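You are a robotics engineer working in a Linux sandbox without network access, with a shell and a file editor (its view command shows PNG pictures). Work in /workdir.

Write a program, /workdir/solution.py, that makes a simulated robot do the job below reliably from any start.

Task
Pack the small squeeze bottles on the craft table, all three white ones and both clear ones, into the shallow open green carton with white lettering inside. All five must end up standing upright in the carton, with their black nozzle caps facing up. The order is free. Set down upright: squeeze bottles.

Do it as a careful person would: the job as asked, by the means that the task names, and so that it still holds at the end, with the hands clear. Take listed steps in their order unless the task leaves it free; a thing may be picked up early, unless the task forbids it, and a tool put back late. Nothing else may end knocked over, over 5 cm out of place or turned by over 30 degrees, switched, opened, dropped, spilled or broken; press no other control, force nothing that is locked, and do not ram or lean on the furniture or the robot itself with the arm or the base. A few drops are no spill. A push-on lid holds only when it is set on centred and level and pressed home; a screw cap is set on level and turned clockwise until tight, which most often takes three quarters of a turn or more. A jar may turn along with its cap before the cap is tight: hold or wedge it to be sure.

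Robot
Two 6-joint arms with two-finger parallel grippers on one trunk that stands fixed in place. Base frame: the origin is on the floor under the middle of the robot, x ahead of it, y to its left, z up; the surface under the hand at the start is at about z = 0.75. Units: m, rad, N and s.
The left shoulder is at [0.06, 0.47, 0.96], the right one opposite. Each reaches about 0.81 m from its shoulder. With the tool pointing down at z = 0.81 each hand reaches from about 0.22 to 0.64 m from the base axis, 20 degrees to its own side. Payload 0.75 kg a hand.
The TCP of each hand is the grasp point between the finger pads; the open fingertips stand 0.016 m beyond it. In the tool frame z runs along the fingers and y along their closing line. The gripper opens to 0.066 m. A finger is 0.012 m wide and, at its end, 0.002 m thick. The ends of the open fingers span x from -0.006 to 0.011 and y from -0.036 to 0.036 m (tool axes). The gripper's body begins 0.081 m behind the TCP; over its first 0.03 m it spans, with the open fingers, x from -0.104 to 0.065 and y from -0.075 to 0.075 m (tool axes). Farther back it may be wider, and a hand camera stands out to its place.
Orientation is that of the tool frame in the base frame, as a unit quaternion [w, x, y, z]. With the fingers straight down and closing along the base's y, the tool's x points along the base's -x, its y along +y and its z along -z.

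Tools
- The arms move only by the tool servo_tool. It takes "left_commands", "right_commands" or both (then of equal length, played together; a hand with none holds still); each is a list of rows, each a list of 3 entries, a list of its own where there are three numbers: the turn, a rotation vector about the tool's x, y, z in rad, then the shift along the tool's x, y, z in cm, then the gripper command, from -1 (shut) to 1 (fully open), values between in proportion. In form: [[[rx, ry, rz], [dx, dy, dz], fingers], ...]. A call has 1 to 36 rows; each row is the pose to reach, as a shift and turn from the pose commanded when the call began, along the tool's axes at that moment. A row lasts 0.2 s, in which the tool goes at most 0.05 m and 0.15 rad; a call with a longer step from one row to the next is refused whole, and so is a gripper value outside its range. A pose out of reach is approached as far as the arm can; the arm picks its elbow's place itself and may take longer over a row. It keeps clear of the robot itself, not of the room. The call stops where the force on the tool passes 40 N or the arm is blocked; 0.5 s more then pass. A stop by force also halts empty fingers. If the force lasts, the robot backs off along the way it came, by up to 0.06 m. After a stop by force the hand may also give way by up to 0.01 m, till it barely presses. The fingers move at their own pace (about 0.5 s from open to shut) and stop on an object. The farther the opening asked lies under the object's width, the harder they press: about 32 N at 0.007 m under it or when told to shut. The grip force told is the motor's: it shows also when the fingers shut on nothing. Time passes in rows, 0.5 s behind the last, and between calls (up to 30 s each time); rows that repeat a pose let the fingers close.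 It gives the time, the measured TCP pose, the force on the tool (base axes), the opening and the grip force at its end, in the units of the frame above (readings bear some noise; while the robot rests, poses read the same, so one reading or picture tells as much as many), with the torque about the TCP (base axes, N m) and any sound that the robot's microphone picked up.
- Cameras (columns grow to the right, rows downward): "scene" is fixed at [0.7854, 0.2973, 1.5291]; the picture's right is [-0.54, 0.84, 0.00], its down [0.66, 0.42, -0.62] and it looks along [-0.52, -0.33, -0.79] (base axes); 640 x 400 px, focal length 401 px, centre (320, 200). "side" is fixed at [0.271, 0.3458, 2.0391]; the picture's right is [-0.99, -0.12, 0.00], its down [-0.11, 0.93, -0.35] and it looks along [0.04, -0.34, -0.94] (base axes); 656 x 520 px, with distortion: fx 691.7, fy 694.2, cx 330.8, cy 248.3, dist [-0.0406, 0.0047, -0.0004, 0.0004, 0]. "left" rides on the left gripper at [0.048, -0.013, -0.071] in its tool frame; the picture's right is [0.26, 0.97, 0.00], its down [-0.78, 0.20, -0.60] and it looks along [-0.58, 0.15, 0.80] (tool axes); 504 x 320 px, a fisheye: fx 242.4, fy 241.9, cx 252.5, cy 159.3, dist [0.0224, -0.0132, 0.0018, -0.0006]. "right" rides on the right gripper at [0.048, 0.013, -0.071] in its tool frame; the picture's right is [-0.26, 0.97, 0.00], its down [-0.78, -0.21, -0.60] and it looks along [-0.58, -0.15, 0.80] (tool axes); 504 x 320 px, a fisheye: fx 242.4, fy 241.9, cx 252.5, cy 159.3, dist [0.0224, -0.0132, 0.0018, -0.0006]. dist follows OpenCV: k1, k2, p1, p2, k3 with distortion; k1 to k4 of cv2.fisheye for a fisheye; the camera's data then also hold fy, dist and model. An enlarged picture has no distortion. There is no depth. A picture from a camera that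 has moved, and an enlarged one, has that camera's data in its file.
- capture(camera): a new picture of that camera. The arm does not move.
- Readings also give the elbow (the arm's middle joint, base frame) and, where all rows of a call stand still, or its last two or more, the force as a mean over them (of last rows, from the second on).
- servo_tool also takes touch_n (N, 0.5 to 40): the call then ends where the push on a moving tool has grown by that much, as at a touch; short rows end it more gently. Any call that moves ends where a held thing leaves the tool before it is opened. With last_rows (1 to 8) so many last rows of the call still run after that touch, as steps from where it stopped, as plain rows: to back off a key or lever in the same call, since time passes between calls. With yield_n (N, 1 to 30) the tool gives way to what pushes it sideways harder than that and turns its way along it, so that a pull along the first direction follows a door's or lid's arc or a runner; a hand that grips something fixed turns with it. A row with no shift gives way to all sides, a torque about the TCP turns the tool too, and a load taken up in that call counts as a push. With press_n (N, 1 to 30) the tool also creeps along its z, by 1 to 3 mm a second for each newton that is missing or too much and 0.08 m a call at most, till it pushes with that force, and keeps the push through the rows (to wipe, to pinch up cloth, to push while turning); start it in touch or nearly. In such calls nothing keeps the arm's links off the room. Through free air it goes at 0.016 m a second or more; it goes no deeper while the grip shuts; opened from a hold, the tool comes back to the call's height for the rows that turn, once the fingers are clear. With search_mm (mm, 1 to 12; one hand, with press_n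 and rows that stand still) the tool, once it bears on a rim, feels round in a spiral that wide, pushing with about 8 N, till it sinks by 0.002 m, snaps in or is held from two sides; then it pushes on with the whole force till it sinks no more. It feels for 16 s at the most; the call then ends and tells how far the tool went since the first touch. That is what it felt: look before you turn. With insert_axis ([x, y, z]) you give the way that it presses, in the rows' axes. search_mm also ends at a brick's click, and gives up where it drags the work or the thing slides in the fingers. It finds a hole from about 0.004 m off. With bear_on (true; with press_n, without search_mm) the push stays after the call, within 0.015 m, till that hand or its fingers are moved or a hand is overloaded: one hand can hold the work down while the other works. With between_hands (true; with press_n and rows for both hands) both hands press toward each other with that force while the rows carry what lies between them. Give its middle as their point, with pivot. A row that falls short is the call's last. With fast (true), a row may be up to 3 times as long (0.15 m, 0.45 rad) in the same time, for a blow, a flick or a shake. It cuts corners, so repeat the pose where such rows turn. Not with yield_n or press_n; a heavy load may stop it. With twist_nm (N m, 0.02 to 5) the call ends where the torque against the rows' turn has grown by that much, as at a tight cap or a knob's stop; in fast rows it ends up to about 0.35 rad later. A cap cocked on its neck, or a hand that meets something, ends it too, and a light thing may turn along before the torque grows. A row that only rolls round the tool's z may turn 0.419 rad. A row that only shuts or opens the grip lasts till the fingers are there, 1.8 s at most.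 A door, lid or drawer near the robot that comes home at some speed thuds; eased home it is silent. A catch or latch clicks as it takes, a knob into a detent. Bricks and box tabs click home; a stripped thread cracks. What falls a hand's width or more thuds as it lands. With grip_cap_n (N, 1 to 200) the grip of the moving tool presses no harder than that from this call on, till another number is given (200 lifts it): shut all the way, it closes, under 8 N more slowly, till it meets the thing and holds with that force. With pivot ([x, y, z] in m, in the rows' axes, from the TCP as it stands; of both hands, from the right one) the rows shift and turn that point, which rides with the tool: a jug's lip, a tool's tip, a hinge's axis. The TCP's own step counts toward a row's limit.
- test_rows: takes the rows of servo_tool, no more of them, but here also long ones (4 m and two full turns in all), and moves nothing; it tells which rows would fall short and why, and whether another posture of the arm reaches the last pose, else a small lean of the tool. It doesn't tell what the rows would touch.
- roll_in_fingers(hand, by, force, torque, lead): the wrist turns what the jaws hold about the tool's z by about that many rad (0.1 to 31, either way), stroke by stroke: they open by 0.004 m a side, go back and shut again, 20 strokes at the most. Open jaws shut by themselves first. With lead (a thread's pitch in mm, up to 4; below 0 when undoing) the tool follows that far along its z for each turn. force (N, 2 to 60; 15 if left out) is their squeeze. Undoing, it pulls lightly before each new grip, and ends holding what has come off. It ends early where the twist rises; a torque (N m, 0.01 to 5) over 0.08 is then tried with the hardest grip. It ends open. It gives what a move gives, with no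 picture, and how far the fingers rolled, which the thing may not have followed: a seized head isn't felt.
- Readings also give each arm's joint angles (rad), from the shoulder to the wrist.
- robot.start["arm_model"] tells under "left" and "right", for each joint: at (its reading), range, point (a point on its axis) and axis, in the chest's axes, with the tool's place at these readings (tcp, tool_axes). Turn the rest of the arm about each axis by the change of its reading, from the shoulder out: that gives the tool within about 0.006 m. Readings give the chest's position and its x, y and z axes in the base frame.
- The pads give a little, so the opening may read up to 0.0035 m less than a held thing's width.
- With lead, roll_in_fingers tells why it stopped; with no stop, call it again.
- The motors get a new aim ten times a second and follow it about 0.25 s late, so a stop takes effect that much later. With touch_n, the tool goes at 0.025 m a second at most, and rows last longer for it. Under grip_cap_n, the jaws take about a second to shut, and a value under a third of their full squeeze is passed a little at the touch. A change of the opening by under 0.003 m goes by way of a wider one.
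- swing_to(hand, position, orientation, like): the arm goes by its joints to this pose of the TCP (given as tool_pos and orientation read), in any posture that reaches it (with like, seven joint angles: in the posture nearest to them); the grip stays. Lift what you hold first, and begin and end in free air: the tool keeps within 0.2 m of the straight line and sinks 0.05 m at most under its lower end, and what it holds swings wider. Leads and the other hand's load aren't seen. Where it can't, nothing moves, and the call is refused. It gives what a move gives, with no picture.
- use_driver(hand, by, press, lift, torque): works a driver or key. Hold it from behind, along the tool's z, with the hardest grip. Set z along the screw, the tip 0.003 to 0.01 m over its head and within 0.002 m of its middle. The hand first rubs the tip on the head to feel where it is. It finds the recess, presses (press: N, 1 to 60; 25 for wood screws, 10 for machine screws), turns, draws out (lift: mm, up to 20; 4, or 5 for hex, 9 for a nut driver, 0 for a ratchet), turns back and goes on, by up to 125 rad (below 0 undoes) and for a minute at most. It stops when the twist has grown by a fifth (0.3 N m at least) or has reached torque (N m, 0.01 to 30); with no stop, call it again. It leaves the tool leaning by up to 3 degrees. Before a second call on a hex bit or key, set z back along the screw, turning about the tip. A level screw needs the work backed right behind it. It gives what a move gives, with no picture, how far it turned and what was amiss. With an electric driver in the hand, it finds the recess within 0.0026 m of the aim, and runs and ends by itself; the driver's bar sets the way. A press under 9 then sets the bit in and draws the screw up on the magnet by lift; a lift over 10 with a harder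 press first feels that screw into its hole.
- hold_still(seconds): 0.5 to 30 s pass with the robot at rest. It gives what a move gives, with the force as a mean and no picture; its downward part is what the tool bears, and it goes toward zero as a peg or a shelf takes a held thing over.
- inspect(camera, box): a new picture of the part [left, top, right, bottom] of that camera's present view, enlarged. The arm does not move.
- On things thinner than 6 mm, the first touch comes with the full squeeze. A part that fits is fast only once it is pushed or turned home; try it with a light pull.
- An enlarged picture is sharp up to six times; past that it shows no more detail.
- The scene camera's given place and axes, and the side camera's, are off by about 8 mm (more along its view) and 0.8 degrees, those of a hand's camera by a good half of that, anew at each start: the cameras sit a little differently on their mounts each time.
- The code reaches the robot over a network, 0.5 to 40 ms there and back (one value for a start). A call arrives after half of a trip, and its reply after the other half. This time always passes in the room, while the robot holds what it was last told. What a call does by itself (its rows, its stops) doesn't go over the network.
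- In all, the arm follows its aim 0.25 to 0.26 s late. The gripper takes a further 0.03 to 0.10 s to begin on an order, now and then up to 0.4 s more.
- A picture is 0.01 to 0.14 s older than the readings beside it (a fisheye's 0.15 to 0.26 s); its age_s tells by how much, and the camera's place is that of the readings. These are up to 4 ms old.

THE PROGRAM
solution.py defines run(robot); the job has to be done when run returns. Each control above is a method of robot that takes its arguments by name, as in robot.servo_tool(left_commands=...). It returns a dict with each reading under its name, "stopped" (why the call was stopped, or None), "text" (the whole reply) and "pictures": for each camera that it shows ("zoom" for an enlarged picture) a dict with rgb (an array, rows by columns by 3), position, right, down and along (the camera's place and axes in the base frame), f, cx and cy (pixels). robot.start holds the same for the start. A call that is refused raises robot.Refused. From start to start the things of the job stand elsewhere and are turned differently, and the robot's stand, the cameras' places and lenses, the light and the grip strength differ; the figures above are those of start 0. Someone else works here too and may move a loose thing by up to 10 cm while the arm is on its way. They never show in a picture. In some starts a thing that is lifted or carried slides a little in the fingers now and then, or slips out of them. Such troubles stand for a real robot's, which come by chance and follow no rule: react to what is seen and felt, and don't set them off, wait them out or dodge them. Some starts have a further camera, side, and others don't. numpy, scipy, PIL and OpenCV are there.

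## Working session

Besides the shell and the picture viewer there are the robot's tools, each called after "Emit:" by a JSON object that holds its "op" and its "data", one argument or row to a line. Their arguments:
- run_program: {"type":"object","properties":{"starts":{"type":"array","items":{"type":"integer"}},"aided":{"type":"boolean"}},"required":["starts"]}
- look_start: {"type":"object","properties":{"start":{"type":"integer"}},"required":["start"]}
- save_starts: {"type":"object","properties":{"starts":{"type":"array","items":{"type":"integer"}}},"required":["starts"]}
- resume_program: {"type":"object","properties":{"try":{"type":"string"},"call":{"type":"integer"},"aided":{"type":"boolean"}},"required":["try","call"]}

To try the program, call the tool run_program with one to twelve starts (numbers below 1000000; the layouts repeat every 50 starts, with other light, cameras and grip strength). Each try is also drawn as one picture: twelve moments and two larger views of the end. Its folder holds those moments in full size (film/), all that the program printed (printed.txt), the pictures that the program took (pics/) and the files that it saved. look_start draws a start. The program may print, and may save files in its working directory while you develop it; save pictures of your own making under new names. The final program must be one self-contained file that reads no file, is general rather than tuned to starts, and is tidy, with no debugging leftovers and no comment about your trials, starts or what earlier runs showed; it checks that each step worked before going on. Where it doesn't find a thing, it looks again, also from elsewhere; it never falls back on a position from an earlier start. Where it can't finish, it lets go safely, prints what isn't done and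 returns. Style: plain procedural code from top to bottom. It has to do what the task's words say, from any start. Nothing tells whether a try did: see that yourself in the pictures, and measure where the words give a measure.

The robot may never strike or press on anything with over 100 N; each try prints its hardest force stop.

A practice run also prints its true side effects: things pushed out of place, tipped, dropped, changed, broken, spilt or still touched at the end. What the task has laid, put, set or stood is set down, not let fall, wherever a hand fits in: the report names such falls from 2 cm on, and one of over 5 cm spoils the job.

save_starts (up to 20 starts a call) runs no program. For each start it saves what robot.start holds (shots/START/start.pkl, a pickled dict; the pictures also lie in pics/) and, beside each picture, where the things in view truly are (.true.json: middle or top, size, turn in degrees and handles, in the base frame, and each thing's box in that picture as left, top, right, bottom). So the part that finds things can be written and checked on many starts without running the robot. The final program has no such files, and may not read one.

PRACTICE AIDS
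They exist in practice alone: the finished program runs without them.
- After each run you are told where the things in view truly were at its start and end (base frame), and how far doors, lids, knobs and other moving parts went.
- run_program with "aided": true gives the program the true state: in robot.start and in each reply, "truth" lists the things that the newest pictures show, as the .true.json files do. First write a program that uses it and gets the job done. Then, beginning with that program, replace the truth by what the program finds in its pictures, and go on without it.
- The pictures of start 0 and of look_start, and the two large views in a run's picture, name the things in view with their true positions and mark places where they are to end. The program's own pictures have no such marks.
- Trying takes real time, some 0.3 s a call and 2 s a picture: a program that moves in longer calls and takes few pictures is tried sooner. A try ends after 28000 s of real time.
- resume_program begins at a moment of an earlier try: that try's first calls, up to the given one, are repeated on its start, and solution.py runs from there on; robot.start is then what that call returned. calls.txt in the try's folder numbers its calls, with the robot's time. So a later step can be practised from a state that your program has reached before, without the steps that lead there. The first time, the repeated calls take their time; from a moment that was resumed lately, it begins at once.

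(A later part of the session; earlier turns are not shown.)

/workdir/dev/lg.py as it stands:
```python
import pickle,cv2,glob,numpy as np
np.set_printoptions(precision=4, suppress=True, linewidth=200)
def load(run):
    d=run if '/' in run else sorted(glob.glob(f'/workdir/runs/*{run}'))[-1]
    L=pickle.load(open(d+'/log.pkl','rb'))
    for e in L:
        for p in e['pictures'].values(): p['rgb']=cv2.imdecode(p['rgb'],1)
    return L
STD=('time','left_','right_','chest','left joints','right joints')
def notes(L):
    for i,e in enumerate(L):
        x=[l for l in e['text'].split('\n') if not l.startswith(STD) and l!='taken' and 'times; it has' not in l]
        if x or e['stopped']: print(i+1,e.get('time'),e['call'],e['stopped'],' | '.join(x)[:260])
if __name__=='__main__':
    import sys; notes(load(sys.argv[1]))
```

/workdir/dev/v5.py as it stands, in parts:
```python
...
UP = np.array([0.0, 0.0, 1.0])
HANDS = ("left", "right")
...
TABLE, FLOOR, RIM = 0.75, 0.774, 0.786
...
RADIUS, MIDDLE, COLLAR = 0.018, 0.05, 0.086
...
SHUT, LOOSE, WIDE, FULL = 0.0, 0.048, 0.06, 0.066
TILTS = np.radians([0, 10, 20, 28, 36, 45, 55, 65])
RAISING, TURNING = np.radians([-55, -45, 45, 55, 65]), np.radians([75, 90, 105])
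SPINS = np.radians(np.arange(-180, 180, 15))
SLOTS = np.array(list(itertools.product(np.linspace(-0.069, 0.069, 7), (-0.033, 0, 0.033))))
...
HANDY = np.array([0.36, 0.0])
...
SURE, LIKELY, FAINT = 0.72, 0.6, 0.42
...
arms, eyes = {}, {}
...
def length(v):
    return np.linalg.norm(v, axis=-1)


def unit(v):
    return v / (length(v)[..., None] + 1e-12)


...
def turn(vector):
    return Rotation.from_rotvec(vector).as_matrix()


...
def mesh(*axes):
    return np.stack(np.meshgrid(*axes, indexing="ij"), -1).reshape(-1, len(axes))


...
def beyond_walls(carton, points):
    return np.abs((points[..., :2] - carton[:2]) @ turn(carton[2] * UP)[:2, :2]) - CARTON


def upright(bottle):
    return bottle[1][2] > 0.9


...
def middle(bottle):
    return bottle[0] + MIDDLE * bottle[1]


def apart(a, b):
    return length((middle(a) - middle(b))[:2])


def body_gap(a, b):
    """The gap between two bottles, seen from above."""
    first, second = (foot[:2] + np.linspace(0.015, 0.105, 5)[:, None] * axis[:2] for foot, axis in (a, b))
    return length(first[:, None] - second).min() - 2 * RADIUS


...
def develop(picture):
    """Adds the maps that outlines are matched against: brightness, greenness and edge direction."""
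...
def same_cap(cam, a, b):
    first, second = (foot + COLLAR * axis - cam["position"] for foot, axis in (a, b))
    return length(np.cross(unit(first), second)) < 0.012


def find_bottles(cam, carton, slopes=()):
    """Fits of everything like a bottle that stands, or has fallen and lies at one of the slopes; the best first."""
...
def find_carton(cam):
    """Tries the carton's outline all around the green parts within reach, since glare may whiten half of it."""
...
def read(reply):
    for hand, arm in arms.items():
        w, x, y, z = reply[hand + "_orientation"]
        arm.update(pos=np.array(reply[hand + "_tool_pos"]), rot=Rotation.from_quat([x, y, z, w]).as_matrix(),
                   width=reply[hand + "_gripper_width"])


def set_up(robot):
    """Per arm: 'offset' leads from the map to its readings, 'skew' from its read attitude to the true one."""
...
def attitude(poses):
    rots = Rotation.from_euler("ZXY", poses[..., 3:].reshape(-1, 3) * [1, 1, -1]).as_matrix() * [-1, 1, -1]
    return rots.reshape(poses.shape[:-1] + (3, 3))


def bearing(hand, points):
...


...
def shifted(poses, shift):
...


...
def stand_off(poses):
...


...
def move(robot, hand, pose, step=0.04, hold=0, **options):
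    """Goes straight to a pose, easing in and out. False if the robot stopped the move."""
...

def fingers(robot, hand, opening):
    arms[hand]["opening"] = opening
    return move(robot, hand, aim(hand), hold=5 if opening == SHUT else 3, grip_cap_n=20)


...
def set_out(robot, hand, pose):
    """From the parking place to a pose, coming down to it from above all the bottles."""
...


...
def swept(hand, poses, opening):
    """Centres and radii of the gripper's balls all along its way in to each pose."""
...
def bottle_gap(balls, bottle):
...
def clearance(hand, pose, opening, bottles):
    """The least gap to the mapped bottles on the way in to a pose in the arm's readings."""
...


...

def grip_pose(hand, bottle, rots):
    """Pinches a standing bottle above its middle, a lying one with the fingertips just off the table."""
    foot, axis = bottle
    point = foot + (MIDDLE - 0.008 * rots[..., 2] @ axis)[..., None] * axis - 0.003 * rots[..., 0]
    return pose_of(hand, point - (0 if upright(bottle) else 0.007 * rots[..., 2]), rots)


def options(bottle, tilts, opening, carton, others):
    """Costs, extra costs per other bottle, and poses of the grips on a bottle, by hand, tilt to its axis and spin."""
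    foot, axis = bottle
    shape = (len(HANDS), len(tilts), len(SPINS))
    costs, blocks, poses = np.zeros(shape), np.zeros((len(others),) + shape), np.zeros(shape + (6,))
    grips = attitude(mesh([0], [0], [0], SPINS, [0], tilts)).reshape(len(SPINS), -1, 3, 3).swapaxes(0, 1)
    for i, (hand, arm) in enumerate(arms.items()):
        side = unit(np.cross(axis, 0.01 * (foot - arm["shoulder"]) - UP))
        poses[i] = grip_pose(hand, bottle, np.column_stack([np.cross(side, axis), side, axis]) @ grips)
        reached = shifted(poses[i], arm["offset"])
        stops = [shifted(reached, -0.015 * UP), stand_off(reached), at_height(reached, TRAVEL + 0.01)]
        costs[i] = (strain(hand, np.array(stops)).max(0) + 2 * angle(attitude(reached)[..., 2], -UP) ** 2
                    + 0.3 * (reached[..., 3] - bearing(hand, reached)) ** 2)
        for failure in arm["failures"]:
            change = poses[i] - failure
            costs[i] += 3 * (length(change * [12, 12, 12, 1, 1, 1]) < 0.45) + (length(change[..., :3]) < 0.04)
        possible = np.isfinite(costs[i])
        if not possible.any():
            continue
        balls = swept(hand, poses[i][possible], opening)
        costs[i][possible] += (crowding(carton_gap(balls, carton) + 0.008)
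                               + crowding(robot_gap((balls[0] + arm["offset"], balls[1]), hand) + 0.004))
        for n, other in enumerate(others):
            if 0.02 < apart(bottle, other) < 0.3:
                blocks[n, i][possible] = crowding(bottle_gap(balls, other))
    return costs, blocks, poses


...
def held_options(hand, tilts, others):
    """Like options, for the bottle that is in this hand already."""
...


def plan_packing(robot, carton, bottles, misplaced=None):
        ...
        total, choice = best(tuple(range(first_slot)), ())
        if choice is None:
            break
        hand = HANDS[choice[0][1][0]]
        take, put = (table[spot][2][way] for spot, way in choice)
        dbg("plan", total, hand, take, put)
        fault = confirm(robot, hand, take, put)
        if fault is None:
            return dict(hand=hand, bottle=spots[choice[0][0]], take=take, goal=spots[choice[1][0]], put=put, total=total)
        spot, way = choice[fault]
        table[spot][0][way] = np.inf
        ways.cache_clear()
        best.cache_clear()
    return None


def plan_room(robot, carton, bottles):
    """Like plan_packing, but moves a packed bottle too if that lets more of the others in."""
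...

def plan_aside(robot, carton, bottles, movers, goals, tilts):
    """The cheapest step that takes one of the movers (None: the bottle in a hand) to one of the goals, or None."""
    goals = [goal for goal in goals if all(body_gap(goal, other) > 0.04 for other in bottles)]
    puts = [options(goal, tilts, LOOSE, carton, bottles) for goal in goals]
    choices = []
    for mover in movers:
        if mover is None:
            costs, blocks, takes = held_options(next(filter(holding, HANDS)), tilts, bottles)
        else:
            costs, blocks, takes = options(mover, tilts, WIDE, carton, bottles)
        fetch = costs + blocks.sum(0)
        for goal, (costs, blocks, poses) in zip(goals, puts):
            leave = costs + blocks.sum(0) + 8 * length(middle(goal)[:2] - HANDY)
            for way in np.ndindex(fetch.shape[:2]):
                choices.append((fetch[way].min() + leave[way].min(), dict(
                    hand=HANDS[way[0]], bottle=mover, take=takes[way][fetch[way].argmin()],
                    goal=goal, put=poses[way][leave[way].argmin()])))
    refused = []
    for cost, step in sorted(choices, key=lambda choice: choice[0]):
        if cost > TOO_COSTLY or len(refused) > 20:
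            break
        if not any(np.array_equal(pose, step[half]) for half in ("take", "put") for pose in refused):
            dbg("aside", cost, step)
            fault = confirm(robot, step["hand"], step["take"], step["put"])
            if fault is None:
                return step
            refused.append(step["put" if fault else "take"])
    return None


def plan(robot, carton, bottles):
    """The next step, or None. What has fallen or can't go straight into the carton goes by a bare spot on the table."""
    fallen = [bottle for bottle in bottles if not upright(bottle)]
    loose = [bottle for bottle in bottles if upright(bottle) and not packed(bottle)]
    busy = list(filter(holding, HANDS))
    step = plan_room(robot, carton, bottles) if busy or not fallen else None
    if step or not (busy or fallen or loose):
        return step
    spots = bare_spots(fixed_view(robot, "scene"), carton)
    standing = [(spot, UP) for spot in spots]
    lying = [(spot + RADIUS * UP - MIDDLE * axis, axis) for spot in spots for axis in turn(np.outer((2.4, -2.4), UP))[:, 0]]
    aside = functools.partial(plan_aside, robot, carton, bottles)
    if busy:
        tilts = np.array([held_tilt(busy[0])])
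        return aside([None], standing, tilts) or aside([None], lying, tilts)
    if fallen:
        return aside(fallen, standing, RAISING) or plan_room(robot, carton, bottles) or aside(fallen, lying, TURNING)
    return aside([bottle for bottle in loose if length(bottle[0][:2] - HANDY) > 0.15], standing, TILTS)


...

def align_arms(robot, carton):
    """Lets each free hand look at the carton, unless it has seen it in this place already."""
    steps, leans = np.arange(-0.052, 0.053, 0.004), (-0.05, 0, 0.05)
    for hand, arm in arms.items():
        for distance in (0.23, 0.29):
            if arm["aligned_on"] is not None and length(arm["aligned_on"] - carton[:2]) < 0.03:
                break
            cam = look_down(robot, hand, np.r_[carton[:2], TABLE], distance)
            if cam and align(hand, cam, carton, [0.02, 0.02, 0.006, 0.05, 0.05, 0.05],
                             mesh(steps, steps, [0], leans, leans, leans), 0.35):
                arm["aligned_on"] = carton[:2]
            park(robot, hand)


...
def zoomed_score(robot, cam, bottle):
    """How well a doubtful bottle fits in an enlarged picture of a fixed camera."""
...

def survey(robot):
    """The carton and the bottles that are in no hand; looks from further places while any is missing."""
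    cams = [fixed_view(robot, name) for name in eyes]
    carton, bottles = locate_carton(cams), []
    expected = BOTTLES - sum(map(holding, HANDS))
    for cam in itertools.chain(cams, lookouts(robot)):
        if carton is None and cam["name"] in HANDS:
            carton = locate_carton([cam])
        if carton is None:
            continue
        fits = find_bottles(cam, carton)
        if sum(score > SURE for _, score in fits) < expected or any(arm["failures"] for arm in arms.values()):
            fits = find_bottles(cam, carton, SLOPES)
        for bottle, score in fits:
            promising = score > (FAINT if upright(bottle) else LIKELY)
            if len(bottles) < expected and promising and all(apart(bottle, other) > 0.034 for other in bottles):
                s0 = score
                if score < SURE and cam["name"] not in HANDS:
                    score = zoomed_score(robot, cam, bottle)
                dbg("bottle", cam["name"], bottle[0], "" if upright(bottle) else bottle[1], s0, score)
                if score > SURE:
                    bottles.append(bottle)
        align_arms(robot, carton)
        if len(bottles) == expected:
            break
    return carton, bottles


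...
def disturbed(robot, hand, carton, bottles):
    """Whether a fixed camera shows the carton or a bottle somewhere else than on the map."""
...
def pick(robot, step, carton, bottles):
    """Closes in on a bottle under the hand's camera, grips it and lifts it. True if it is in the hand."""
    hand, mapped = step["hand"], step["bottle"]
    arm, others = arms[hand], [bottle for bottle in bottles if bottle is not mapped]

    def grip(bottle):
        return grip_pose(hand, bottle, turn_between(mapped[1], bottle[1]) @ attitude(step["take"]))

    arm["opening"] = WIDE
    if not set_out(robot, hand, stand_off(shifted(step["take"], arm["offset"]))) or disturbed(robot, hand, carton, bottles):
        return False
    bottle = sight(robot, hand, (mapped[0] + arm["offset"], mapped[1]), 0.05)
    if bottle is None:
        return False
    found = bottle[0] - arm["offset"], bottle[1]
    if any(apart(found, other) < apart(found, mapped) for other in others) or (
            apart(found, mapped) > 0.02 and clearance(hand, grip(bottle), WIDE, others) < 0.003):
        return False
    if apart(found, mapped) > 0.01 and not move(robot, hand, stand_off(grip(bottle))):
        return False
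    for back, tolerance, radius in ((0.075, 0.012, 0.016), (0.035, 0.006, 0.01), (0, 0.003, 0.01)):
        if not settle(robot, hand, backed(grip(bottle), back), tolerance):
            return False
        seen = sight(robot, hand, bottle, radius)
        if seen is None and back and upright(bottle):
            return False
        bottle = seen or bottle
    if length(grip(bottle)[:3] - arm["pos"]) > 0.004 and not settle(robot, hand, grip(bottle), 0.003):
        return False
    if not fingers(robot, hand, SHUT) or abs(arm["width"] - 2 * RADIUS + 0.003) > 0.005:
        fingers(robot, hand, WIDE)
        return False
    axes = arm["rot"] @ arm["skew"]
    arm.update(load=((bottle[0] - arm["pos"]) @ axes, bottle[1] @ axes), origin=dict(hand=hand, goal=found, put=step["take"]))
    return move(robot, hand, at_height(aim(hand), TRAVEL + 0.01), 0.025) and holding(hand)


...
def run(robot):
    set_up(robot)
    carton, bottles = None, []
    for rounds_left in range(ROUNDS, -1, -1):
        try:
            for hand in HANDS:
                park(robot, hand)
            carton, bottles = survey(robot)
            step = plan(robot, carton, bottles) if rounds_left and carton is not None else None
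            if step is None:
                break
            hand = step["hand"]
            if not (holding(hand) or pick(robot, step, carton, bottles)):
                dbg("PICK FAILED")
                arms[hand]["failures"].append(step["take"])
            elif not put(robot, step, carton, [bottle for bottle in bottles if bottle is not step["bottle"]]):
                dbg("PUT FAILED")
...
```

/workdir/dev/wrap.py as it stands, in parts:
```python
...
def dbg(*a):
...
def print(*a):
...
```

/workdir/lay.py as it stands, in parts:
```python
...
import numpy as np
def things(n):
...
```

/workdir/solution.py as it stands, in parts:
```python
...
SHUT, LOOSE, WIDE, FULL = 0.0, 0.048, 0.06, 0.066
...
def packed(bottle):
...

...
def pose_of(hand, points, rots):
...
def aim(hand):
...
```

```bash
cd /workdir; cat > /tmp/ed6.py <<'E'
s=open('dev/v5.py').read()
def rep(a,b,n=1):
    global s
    assert s.count(a)==n,(s.count(a),a)
    s=s.replace(a,b)
def cut(a,b,new):
    global s
    i=s.index(a);j=s.index(b,i);s=s[:i]+new+s[j:]
rep('''RAISING, TURNING = np.radians([-55, -45, 45, 55, 65]), np.radians([75, 90, 105])
''','''RAISING, TURNING = np.radians([-55, -45, 45, 55, 65]), np.radians([-105, -90, -75, -60, 60, 75, 90, 105, 120])
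PINCHES = [(hold, opening) for hold in (MIDDLE, 0.035, 0.018, 0.06) for opening in (WIDE, LOOSE)]
''')
rep('''def grip_pose(hand, bottle, rots):
    """Pinches a standing bottle above its middle, a lying one with the fingertips just off the table."""
    foot, axis = bottle
    point = foot + (MIDDLE - 0.008''','''def grip_pose(hand, bottle, rots, hold):
    """Pinches a bottle this far from its foot; a lying one with the fingertips just off the table."""
    foot, axis = bottle
    point = foot + (hold - 0.008''')
rep('''def options(bottle, tilts, opening, carton, others):''','''def options(bottle, tilts, opening, carton, others, hold=MIDDLE):''')
rep('''axis]) @ grips)
''','''axis]) @ grips, hold)
''')
cut('''        for failure in arm["failures"]:
''','''        possible = np.isfinite(costs[i])''','''        change = poses[i][..., None, :] - np.reshape(arm["failures"], (-1, 6))
        costs[i] += 3 * (length(change * [12, 12, 12, 1, 1, 1]) < 0.45).sum(-1) ** 2 + (length(change[..., :3]) < 0.04).sum(-1)
''')
rep('''            return dict(hand=hand, bottle=spots[choice[0][0]], take=take, goal=spots[choice[1][0]], put=put, total=total)''',
'''            return dict(hand=hand, bottle=spots[choice[0][0]], take=take, pinch=PINCHES[0],
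                        goal=spots[choice[1][0]], put=put, total=total)''')
rep('''def plan_aside(robot, carton, bottles, movers, goals, tilts):''','''def plan_aside(robot, carton, bottles, movers, goals, tilts, pinches=PINCHES[:1]):''')
cut('''    for mover in movers:
''','''    refused = []''','''    for mover, (hold, opening) in itertools.product(movers, pinches):
        if mover is None:
            costs, blocks, takes = held_options(next(filter(holding, HANDS)), tilts, bottles)
        else:
            costs, blocks, takes = options(mover, tilts, opening, carton, bottles, hold)
        fetch = costs + blocks.sum(0) + 80 * abs(hold - MIDDLE) + 250 * (WIDE - opening) + 2 * (tilts < 0)[:, None]
        for goal, (costs, blocks, poses) in zip(goals, puts):
            leave = costs + blocks.sum(0) + 8 * length(middle(goal)[:2] - HANDY)
            for way in np.ndindex(fetch.shape[:2]):
                choices.append((fetch[way].min() + leave[way].min(), dict(
                    hand=HANDS[way[0]], bottle=mover, take=takes[way][fetch[way].argmin()], pinch=(hold, opening),
                    goal=goal, put=poses[way][leave[way].argmin()])))
''')
rep('''            dbg("aside", cost, step)
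''','''            dbg("aside", cost, step["hand"], step["pinch"], step["bottle"] and np.r_[step["bottle"]], "take", step["take"], "goal", np.r_[step["goal"]], "put", step["put"][3:])
''')
rep('''def plan(robot, carton, bottles):''','''def plan_rescue(robot, carton, bottles, standing, lying):
    """Stands a fallen bottle up, or lays it where that can be done, or takes away a bottle that is in the way."""
    fallen = [bottle for bottle in bottles if not upright(bottle)]
    step = (plan_aside(robot, carton, bottles, fallen, standing, RAISING)
            or plan_aside(robot, carton, bottles, fallen, lying, TURNING, PINCHES))
    wish = None if step else plan_aside(robot, carton, fallen, fallen, lying, TURNING, PINCHES)
    if wish is None:
        return step
    balls = swept(wish["hand"], wish["take"], wish["pinch"][1])
    return plan_aside(robot, carton, bottles, [bottle for bottle in filter(upright, bottles) if bottle_gap(balls, bottle) < 0.015],
                      [goal for goal in standing if bottle_gap(balls, goal) > 0.03], TILTS)


def plan(robot, carton, bottles):''')
rep('''        return aside(fallen, standing, RAISING) or plan_room(robot, carton, bottles) or aside(fallen, lying, TURNING)''',
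'''        return plan_rescue(robot, carton, bottles, standing, lying) or plan_room(robot, carton, bottles)''')
# survey
rep('''def survey(robot):
    """The carton and the bottles that are in no hand; looks from further places while any is missing."""''',
'''def survey(robot, hints):
    """The carton and the bottles that are in no hand; looks from further places while any is missing.

    A doubtful bottle counts if another picture showed it there too, or if it is among the hints.
    """''')
cut('''        for bottle, score in fits:
            promising''','''        align_arms(robot, carton)
        if len''','''        doubtful = []
        for bottle, score in fits:
            known = any(apart(bottle, other) < 0.034 or same_cap(cam, bottle, other) for other in bottles)
            if len(bottles) < expected and score > (FAINT if upright(bottle) else LIKELY) and not known:
                s0 = score
                if score < SURE and cam["name"] not in HANDS:
                    score = zoomed_score(robot, cam, bottle)
                dbg("bottle", cam["name"], bottle[0], "" if upright(bottle) else bottle[1], s0, score)
                hinted = any(apart(bottle, hint) < 0.015 and bottle[1] @ hint[1] > 0.9 for hint in hints)
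                if score > LIKELY:
                    (bottles if score > SURE or hinted else doubtful).append(bottle)
        hints = hints + doubtful
''')
rep('''    carton, bottles = None, []
    for rounds_left''','''    carton, bottles, step = None, [], None
    for rounds_left''')
rep('''            carton, bottles = survey(robot)
''','''            carton, bottles = survey(robot, list(filter(packed, bottles)) + ([step["goal"]] if step else []))
''')
# pick
rep('''    hand, mapped = step["hand"], step["bottle"]
    arm, others''','''    hand, mapped, (hold, opening) = step["hand"], step["bottle"], step["pinch"]
    arm, others''')
rep('''@ attitude(step["take"]))

    arm["opening"] = WIDE
    if not set_out(robot, hand, stand_off(shifted(step["take"], arm["offset"]))) or disturbed(robot, hand, carton, bottles):''',
'''@ attitude(step["take"]), hold)

    arm["opening"] = opening
    cap_behind_camera = attitude(step["take"])[:, 0] @ mapped[1] > 0
    lookout = stand_off(shifted(step["take"], arm["offset"] + cap_behind_camera * mapped[1] * [0.06, 0.06, 0]))
    if not set_out(robot, hand, lookout) or disturbed(robot, hand, carton, bottles):''')
rep('''clearance(hand, grip(bottle), WIDE, others) < 0.003)''','''clearance(hand, grip(bottle), opening, others) < 0.003)''')
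rep('''    if apart(found, mapped) > 0.01 and not move(''','''    if length((stand_off(grip(bottle)) - lookout)[:2]) > 0.01 and not move(''')
rep('''        fingers(robot, hand, WIDE)
        return False''','''        fingers(robot, hand, opening)
        return False''')
open('dev/v6.py','w').write(s)
E
python3 /tmp/ed6.py; cat > t41.py <<'E'
import sys,pickle,types,time,re;sys.path.insert(0,'dev')
import numpy as np
from lg import load
V=types.ModuleType('v');exec(open(sys.argv[1]).read(),V.__dict__)
V.dbg=lambda *a:print('   ',*a) if a[0]=='aside' else None
V.reachable=lambda *a:True
np.set_printoptions(precision=3,suppress=True,linewidth=220)
for run in sys.argv[2:]:
    L=load(run);R=types.SimpleNamespace(start=L[0]);V.arms.clear();V.set_up(R)
    e=[e for e in L if e['call']=='capture' and 'scene' in e['pictures']][-1]
    cam=dict(V.develop(e['pictures']['scene']),name='scene',range=2.0,lean=0.01)
    V.fixed_view=lambda *a:cam
    carton,_=V.find_carton(cam)
    B=[b for b,s in V.find_bottles(cam,carton,V.SLOPES)[:5] if s>0.58]
    print(run,carton,[np.r_[b] for b in B if not V.upright(b)],len(B))
    for k in range(6):
        t=time.time();step=V.plan(R,carton,B)
        if step is None: break
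        print('  ->',step['hand'],np.r_[step['bottle']],'to',np.r_[step['goal']],'%.1fs'%(time.time()-t))
        B=[b for b in B if b is not step['bottle']]+[step['goal']]
    print('  packed',sum(map(V.packed,B)),'of',len(B))
E
python3 t41.py dev/v6.py 012_start200 012_start211 012_start215 014_start516 014_start500 010_start156 | cut -c1-230
```

```text
012_start200 [0.543 0.017 1.658] [array([ 0.498,  0.083,  0.793,  0.94 ,  0.342, -0.014])] 5
    aside 14.80567276939705 left (0.018, 0.048) [ 0.498  0.083  0.793  0.94   0.342 -0.014] take [ 0.517  0.093  0.799  0.357 -0.529 -0.016] goal [ 0.367  0.094  0.768 -0.737 -0.675  0.   ] put [-2.4    0.005 -0.   ]
  -> left [ 0.498  0.083  0.793  0.94   0.342 -0.014] to [ 0.367  0.094  0.768 -0.737 -0.675  0.   ] 1.7s
    aside 6.529509381730109 left (0.05, 0.06) [ 0.367  0.094  0.768 -0.737 -0.675  0.   ] take [ 0.323  0.054  0.773 -2.4    0.005 -0.436] goal [ 0.33 -0.12  0.75  0.    0.    1.  ] put [-1.927  0.     1.134]
  -> left [ 0.367  0.094  0.768 -0.737 -0.675  0.   ] to [ 0.33 -0.12  0.75  0.    0.    1.  ] 0.4s
  -> left [ 0.33 -0.12  0.75  0.    0.    1.  ] to [0.505 0.083 0.774 0.    0.    1.   ] 0.1s
  packed 5 of 5
012_start211 [0.52  0.048 1.119] [array([0.44 , 0.126, 0.766, 0.657, 0.754, 0.003])] 5
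    aside 14.30832182396595 left (0.018, 0.048) [0.44  0.126 0.766 0.657 0.754 0.003] take [ 0.45   0.141  0.774  0.853 -0.267  0.265] goal [ 0.367  0.094  0.768 -0.737 -0.675  0.   ] put [-2.4    0.005  0.262]
  -> left [0.44  0.126 0.766 0.657 0.754 0.003] to [ 0.367  0.094  0.768 -0.737 -0.675  0.   ] 1.2s
    aside 6.821183685078465 left (0.05, 0.06) [ 0.367  0.094  0.768 -0.737 -0.675  0.   ] take [ 0.323  0.054  0.773 -2.4    0.005 -0.436] goal [ 0.43 -0.12  0.75  0.    0.    1.  ] put [-0.487  0.     1.134]
  -> left [ 0.367  0.094  0.768 -0.737 -0.675  0.   ] to [ 0.43 -0.12  0.75  0.    0.    1.  ] 0.3s
  -> left [0.52  0.099 0.774 0.    0.    1.   ] to [0.49  0.062 0.774 0.    0.    1.   ] 0.7s
  -> left [ 0.43 -0.12  0.75  0.    0.    1.  ] to [0.52  0.124 0.774 0.    0.    1.   ] 0.1s
  packed 5 of 5
012_start215 [0.433 0.105 2.146] [array([ 0.447,  0.031,  0.772,  0.87 ,  0.493, -0.017])] 5
  packed 4 of 5
014_start516 [0.459 0.065 2.564] [array([ 0.229, -0.153,  0.768, -0.406,  0.914, -0.014])] 5
    aside 12.050035909259037 right (0.018, 0.06) [ 0.229 -0.153  0.768 -0.406  0.914 -0.014] take [ 0.225 -0.14   0.775  1.985  0.259  0.509] goal [ 0.317 -0.034  0.768 -0.737  0.675  0.   ] put [ 2.4   -0.005  0.524]
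  -> right [ 0.229 -0.153  0.768 -0.406  0.914 -0.014] to [ 0.317 -0.034  0.768 -0.737  0.675  0.   ] 0.9s
    aside 13.303022682297149 left (0.05, 0.06) [ 0.317 -0.034  0.768 -0.737  0.675  0.   ] take [ 0.275  0.004  0.775 -0.742 -0.002  0.611] goal [0.28 0.18 0.75 0.   0.   1.  ] put [ 0.649  0.    -0.96 ]
  -> left [ 0.317 -0.034  0.768 -0.737  0.675  0.   ] to [0.28 0.18 0.75 0.   0.   1.  ] 0.2s
  -> left [0.28 0.18 0.75 0.   0.   1.  ] to [0.441 0.037 0.774 0.    0.    1.   ] 0.1s
  packed 5 of 5
014_start500 [0.535 0.023 1.682] [array([ 0.399, -0.14 ,  0.763, -0.905, -0.422,  0.05 ])] 5
    aside 9.772792561665408 right (0.05, 0.06) [ 0.399 -0.14   0.763 -0.905 -0.422  0.05 ] take [ 0.346 -0.165  0.771  3.578 -0.002 -0.386] goal [0.38 0.   0.75 0.   0.   1.  ] put [2.02  0.    1.134]
  -> right [ 0.399 -0.14   0.763 -0.905 -0.422  0.05 ] to [0.38 0.   0.75 0.   0.   1.  ] 0.4s
  -> right [0.38 0.   0.75 0.   0.   1.  ] to [ 0.51  -0.049  0.774  0.     0.     1.   ] 0.1s
  packed 5 of 5
010_start156 [0.438 0.052 0.866] [array([ 0.4  , -0.186,  0.765,  0.854,  0.52 ,  0.005]), array([ 0.256, -0.026,  0.762, -0.804, -0.189,  0.563])] 5
    aside 7.868365111062536 right (0.05, 0.06) [ 0.256 -0.026  0.762 -0.804 -0.189  0.563] take [ 0.209 -0.038  0.8    3.22  -0.219  0.004] goal [0.33 0.18 0.75 0.   0.   1.  ] put [0.916 0.    0.96 ]
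  -> right [ 0.256 -0.026  0.762 -0.804 -0.189  0.563] to [0.33 0.18 0.75 0.   0.   1.  ] 0.1s
    aside 9.552350696869933 right (0.05, 0.06) [ 0.4   -0.186  0.765  0.854  0.52   0.005] take [ 0.442 -0.16   0.773  0.547  0.001  0.267] goal [ 0.317  0.086  0.768 -0.737  0.675  0.   ] put [ 2.4   -0.529  0.262]
  -> right [ 0.4   -0.186  0.765  0.854  0.52   0.005] to [ 0.317  0.086  0.768 -0.737  0.675  0.   ] 0.3s
    aside 10.649968860312077 left (0.05, 0.06) [ 0.317  0.086  0.768 -0.737  0.675  0.   ] take [ 0.281  0.117  0.775 -0.742  0.261  0.   ] goal [ 0.367  0.266  0.768 -0.737  0.675  0.   ] put [-0.742  0.001  0.   ]
  -> left [ 0.317  0.086  0.768 -0.737  0.675  0.   ] to [ 0.367  0.266  0.768 -0.737  0.675  0.   ] 0.3s
    aside 14.759798788752706 left (0.05, 0.06) [ 0.367  0.266  0.768 -0.737  0.675  0.   ] take [ 0.327  0.306  0.775 -0.742 -0.261  0.611] goal [0.28 0.24 0.75 0.   0.   1.  ] put [ 1.025 -0.    -0.96 ]
  -> left [ 0.367  0.266  0.768 -0.737  0.675  0.   ] to [0.28 0.24 0.75 0.   0.   1.  ] 0.0s
  -> left [0.28 0.24 0.75 0.   0.   1.  ] to [0.428 0.091 0.774 0.    0.    1.   ] 0.1s
  -> right [0.33 0.18 0.75 0.   0.   1.  ] to [ 0.418 -0.022  0.774  0.     0.     1.   ] 0.1s
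  packed 5 of 5
```

```bash
cd /workdir; python3 - <<'E'
s=open('/tmp/ed6.py').read()
s=s.replace("open('dev/v6.py','w').write(s)","""rep(''' + 250 * (WIDE - opening) + 2 * (tilts < 0)[:, None]''',''' + 250 * (WIDE - opening)''')
rep('''                    + 0.3 * (reached[..., 3] - bearing(hand, reached)) ** 2)''','''                    + 0.3 * (reached[..., 3] - bearing(hand, reached)) ** 2 + 1.5 * (tilts[:, None] < 0))''')
rep('''    puts = [options(goal, tilts, LOOSE, carton, bottles) for goal in goals]
    choices = []
''','''    puts, choices = [], []
    for goal in goals:
        costs, blocks, _ = options(goal, RAISING, WIDE, carton, bottles)
        onward = 8 * length(middle(goal)[:2] - HANDY) + (0 if upright(goal) else (costs + blocks.sum(0)).min())
        costs, blocks, poses = options(goal, tilts, LOOSE, carton, bottles)
        puts.append((costs + blocks.sum(0) + onward, poses))
''')
rep('''        for goal, (costs, blocks, poses) in zip(goals, puts):
            leave = costs + blocks.sum(0) + 8 * length(middle(goal)[:2] - HANDY)
''','''        for goal, (leave, poses) in zip(goals, puts):
''')
rep('''turn(np.outer((2.4, -2.4), UP))[:, 0]]''','''turn(np.outer((1.6, 2.4, 3.14, -2.4, -1.6), UP))[:, 0]]''')
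cut('''    collars = mesh(np.arange(0.12, 0.82''','''        front = unit(views''','''    grid, found = mesh(np.arange(0.12, 0.82, 0.0025), np.arange(-0.62, 0.62, 0.0025), [FLOOR + height]), []
    grid = grid[length(grid - cam["position"]) < cam["range"]]
    sight = grid - cam["position"]
    views, lower = unit(-sight), grid + sight * (TABLE - FLOOR) / sight[:, 2:]
    for axis in axes:
        outside = beyond_walls(carton, grid - (COLLAR - MIDDLE) * axis).max(1) > -0.014
        collars = np.where(outside[:, None], lower, grid)
''')
open('dev/v6.py','w').write(s)""")
open('/tmp/ed6.py','w').write(s)
E
python3 /tmp/ed6.py; python3 t41.py dev/v6.py 012_start215 014_start516 010_start156 | cut -c1-230; ls shots | head -50 | tr '\n' ' '; cat t37.py | head -30
```

```text
012_start215 [0.433 0.105 2.146] [array([ 0.455,  0.022,  0.792,  0.871,  0.492, -0.017])] 5
    aside 12.550320777124432 right (0.018, 0.06) [ 0.455  0.022  0.792  0.871  0.492 -0.017] take [0.468 0.027 0.799 0.509 0.264 0.505] goal [ 0.367 -0.094  0.768 -0.737  0.675  0.   ] put [ 2.4   -0.005  0.524]
  -> right [ 0.455  0.022  0.792  0.871  0.492 -0.017] to [ 0.367 -0.094  0.768 -0.737  0.675  0.   ] 2.0s
    aside 6.775571104364525 right (0.05, 0.06) [ 0.367 -0.094  0.768 -0.737  0.675  0.   ] take [ 0.323 -0.054  0.773  2.4   -0.005 -0.436] goal [ 0.28 -0.12  0.75  0.    0.    1.  ] put [2.057 0.    1.134]
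  -> right [ 0.367 -0.094  0.768 -0.737  0.675  0.   ] to [ 0.28 -0.12  0.75  0.    0.    1.  ] 0.2s
  -> right [ 0.28 -0.12  0.75  0.    0.    1.  ] to [0.443 0.029 0.774 0.    0.    1.   ] 0.2s
  packed 5 of 5
014_start516 [0.459 0.065 2.564] [array([ 0.229, -0.153,  0.768, -0.406,  0.914, -0.014])] 5
    aside 14.255747554368705 right (0.018, 0.06) [ 0.229 -0.153  0.768 -0.406  0.914 -0.014] take [ 0.225 -0.14   0.775  1.985  0.259  0.509] goal [ 0.367 -0.094  0.768 -0.737  0.675  0.   ] put [ 2.4   -0.005  0.524]
  -> right [ 0.229 -0.153  0.768 -0.406  0.914 -0.014] to [ 0.367 -0.094  0.768 -0.737  0.675  0.   ] 3.0s
    aside 6.628266849850656 right (0.05, 0.06) [ 0.367 -0.094  0.768 -0.737  0.675  0.   ] take [ 0.323 -0.054  0.773  2.4   -0.005 -0.436] goal [ 0.43 -0.12  0.75  0.    0.    1.  ] put [2.067 0.    1.134]
  -> right [ 0.367 -0.094  0.768 -0.737  0.675  0.   ] to [ 0.43 -0.12  0.75  0.    0.    1.  ] 0.4s
  -> right [0.485 0.012 0.774 0.    0.    1.   ] to [0.441 0.037 0.774 0.    0.    1.   ] 0.9s
  -> right [ 0.43 -0.12  0.75  0.    0.    1.  ] to [ 0.499 -0.001  0.774  0.     0.     1.   ] 0.1s
  packed 5 of 5
010_start156 [0.438 0.052 0.866] [array([ 0.4  , -0.186,  0.765,  0.854,  0.52 ,  0.005]), array([ 0.256, -0.026,  0.762, -0.804, -0.189,  0.563])] 5
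    aside 7.868365111062536 right (0.05, 0.06) [ 0.256 -0.026  0.762 -0.804 -0.189  0.563] take [ 0.209 -0.038  0.8    3.22  -0.219  0.004] goal [0.33 0.18 0.75 0.   0.   1.  ] put [0.916 0.    0.96 ]
  -> right [ 0.256 -0.026  0.762 -0.804 -0.189  0.563] to [0.33 0.18 0.75 0.   0.   1.  ] 0.2s
    aside 14.257056781433741 right (0.05, 0.06) [ 0.4   -0.186  0.765  0.854  0.52   0.005] take [ 0.438 -0.161  0.773  0.546 -0.261  0.528] goal [ 0.281  0.07   0.768 -0.029  1.     0.   ] put [ 1.6   -0.002  0.524]
  -> right [0.33 0.18 0.75 0.   0.   1.  ] to [ 0.418 -0.022  0.774  0.     0.     1.   ] 1.6s
    aside 15.589454144025618 right (0.05, 0.06) [ 0.4   -0.186  0.765  0.854  0.52   0.005] take [ 0.438 -0.161  0.773  0.546 -0.261  0.528] goal [ 0.281  0.07   0.768 -0.029  1.     0.   ] put [ 1.6   -0.002  0.524]
  -> right [ 0.4   -0.186  0.765  0.854  0.52   0.005] to [ 0.281  0.07   0.768 -0.029  1.     0.   ] 1.3s
    aside 9.992160551770707 left (0.05, 0.06) [ 0.281  0.07   0.768 -0.029  1.     0.   ] take [ 0.28   0.131  0.772  1.6   -0.002 -0.611] goal [0.33 0.24 0.75 0.   0.   1.  ] put [-2.015  0.     0.96 ]
  -> left [ 0.281  0.07   0.768 -0.029  1.     0.   ] to [0.33 0.24 0.75 0.   0.   1.  ] 0.1s
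  -> left [0.33 0.24 0.75 0.   0.   1.  ] to [0.428 0.091 0.774 0.    0.    1.   ] 0.1s
  packed 5 of 5
0 1 10 11 12 13 14 15 16 17 18 19 2 3 4 5 500 501 502 503 504 505 506 507 508 509 510 511 512 513 514 515 516 517 518 519 6 7 8 9 import sys,pickle,time;sys.path.insert(0,'dev')
import numpy as np;np.set_printoptions(precision=3,suppress=True,linewidth=200)
import v5
from v5 import *
from lay import things
v5.dbg=lambda *a:None
for n in map(int,sys.argv[1:]):
    class R:
        start=pickle.load(open(f'shots/{n}/start.pkl','rb'));Refused=KeyError
        def capture(camera): return R.start
    set_up(R);T=things(n)
    cams=[fixed_view(R,k) for k in eyes];c=locate_carton(cams)
    F=[[b for b,s in find_bottles(cam,c) if s>SURE] for cam in cams]
    d=[round(1000*min(apart(b,a) for a in F[0])) for b in F[1]]
    t=[t for t in T if 'carton' in t['name']][0]
    print(n,(1000*(c[:2]-t['centre'][:2])).round(),len(F[0]),d,['%.2f'%carton_score(cam,c)[0] for cam in cams],[parking_place(h)[:2].round(2).tolist() for h in HANDS])
```

```bash
cd /workdir; cat dev/lay.py; cat > t42.py <<'E'
import sys,pickle,types,time;sys.path.insert(0,'dev')
import numpy as np
from lay import things
V=types.ModuleType('v');exec(open(sys.argv[1]).read(),V.__dict__)
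V.dbg=lambda *a:None;V.reachable=lambda *a:True
np.set_printoptions(precision=3,suppress=True,linewidth=220)
rng=np.random.default_rng(int(sys.argv[2]));UP=V.UP;res=[]
def pen(b,carton,B):
    s=np.array([0.005,0.03,0.06,0.09,0.12]);r=np.array([.018,.018,.018,.0115,.003]);P=b[0]+s[:,None]*b[1]
    bw=V.beyond_walls(carton,P);d=np.where(bw.max(1)<0,bw.max(1),V.length(np.maximum(bw,0)))-r
    return min([d.min(),(P[:,0]-0.175-r).min()]+[(V.length((P-o[0])[:,:2])-r-0.018).min() for o in B])
for n in map(int,sys.argv[3:]):
    R=types.SimpleNamespace(start=pickle.load(open(f'shots/{n}/start.pkl','rb')));V.arms.clear();V.set_up(R)
    T=things(n);t=[t for t in T if 'carton' in t['name']][0];carton=np.r_[t['centre'][:2],np.radians(t['yaw'])]
    B=[(np.r_[t['centre'][:2],V.TABLE],UP) for t in T if 'squeeze bottle' in t['name']]
    O=[t for t in T if 'size' in t and 'squeeze' not in t['name'] and 'carton' not in t['name'] and 'cap' not in t['name'] and 'cord' not in t['name']]
    cur=[B]
    def bare(cam,carton):
        S=V.mesh(np.arange(0.28,0.49,0.05),np.arange(-0.3,0.31,0.06),[V.TABLE])
        return np.array([s for s in S if V.beyond_walls(carton,s).max()>0.06 and all(V.body_gap((s,UP),b)>0.04 for b in cur[0]) and all(np.hypot(*(s[:2]-o['centre'][:2]))>0.04+max(o['size'][:2])/2 for o in O)])
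    V.bare_spots=bare;V.fixed_view=lambda *a:None
    for k in range(len(B)):
        cur[0]=B;step=V.plan(R,carton,B)
        if step is None: break
        rest=[b for b in B if b is not step['bottle']]
        for _ in range(100):
            a=rng.uniform(-np.pi,np.pi);ax=np.array([np.cos(a),np.sin(a),0]);f=step['bottle'][0]+0.018*UP+np.r_[rng.normal(0,0.015,2),0]
            b=(f,ax)
            if pen(b,carton,rest)>0: break
        else: continue
        sd=np.cross(UP,ax)*np.sign(rng.normal())
        for _ in range(int(abs(rng.normal(0,0.04))/0.001)):
            if pen((b[0]+0.001*sd,ax),carton,rest)<0: break
            b=(b[0]+0.001*sd,ax)
        C=rest+[b];steps=0
        while steps<12:
            cur[0]=C;s=V.plan(R,carton,C)
            if s is None: break
            C=[x for x in C if x is not s['bottle']]+[s['goal']];steps+=1
            if all(map(V.upright,C)): break
        ok=all(map(V.upright,C));res.append((ok,steps))
        if not ok: print(n,k,np.r_[b],'gap %.3f'%pen(b,carton,rest),'wall %.3f'%pen(b,carton,[]),'steps',steps,flush=True)
        B=rest+[step['goal']]
res=np.array(res);print(len(res),res[:,0].mean(),np.bincount(res[res[:,0]==1,1]))
E
(OMP_NUM_THREADS=1 timeout 570 python3 t42.py dev/v6.py 1 0 1 2 3 4 5 6 7 8 9 > o0.txt 2>&1 &  OMP_NUM_THREADS=1 timeout 570 python3 t42.py dev/v6.py 2 10 11 12 13 14 15 16 17 18 19 > o1.txt 2>&1; wait); cat o0.txt o1.txt | cut -c1-200
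```

```text
50 1.0 [ 0 29 21]
50 1.0 [ 0 36 14]cat: dev/lay.py: No such file or directory
```

```bash
cd /workdir; cat > dev/drop2.py <<'E'

# ---- dev: induced drops at the top of the lift
_pk0=pick;_N=[0]
def pick(robot,step,carton,bottles):
    ok=_pk0(robot,step,carton,bottles);hand=step['hand']
    if not ok or not packed(step['goal']) or not upright(step['bottle']): return ok
    _N[0]+=1
    rng=np.random.default_rng(int(robot.start['pictures']['scene']['rgb'].sum())+_N[0])
    if _N[0] in (1,4,7):
        a=rng.uniform(0,6.28);p=aim(hand);R=turn(0.3*np.array([np.cos(a),np.sin(a),0]))@attitude(p)
        move(robot,hand,pose_of(hand,p[:3]-0.02*UP,R),0.035);dbg('RECOVER induced drop',a)
        fingers(robot,hand,0.05);fingers(robot,hand,SHUT);arms[hand]['load']=None
        return False
    return ok
ROUNDS=22
E
cat dev/v6.py dev/wrap.py dev/drop2.py > solution.py; python3 -c "import ast;ast.parse(open('solution.py').read())"
```

```text
(no output)
```

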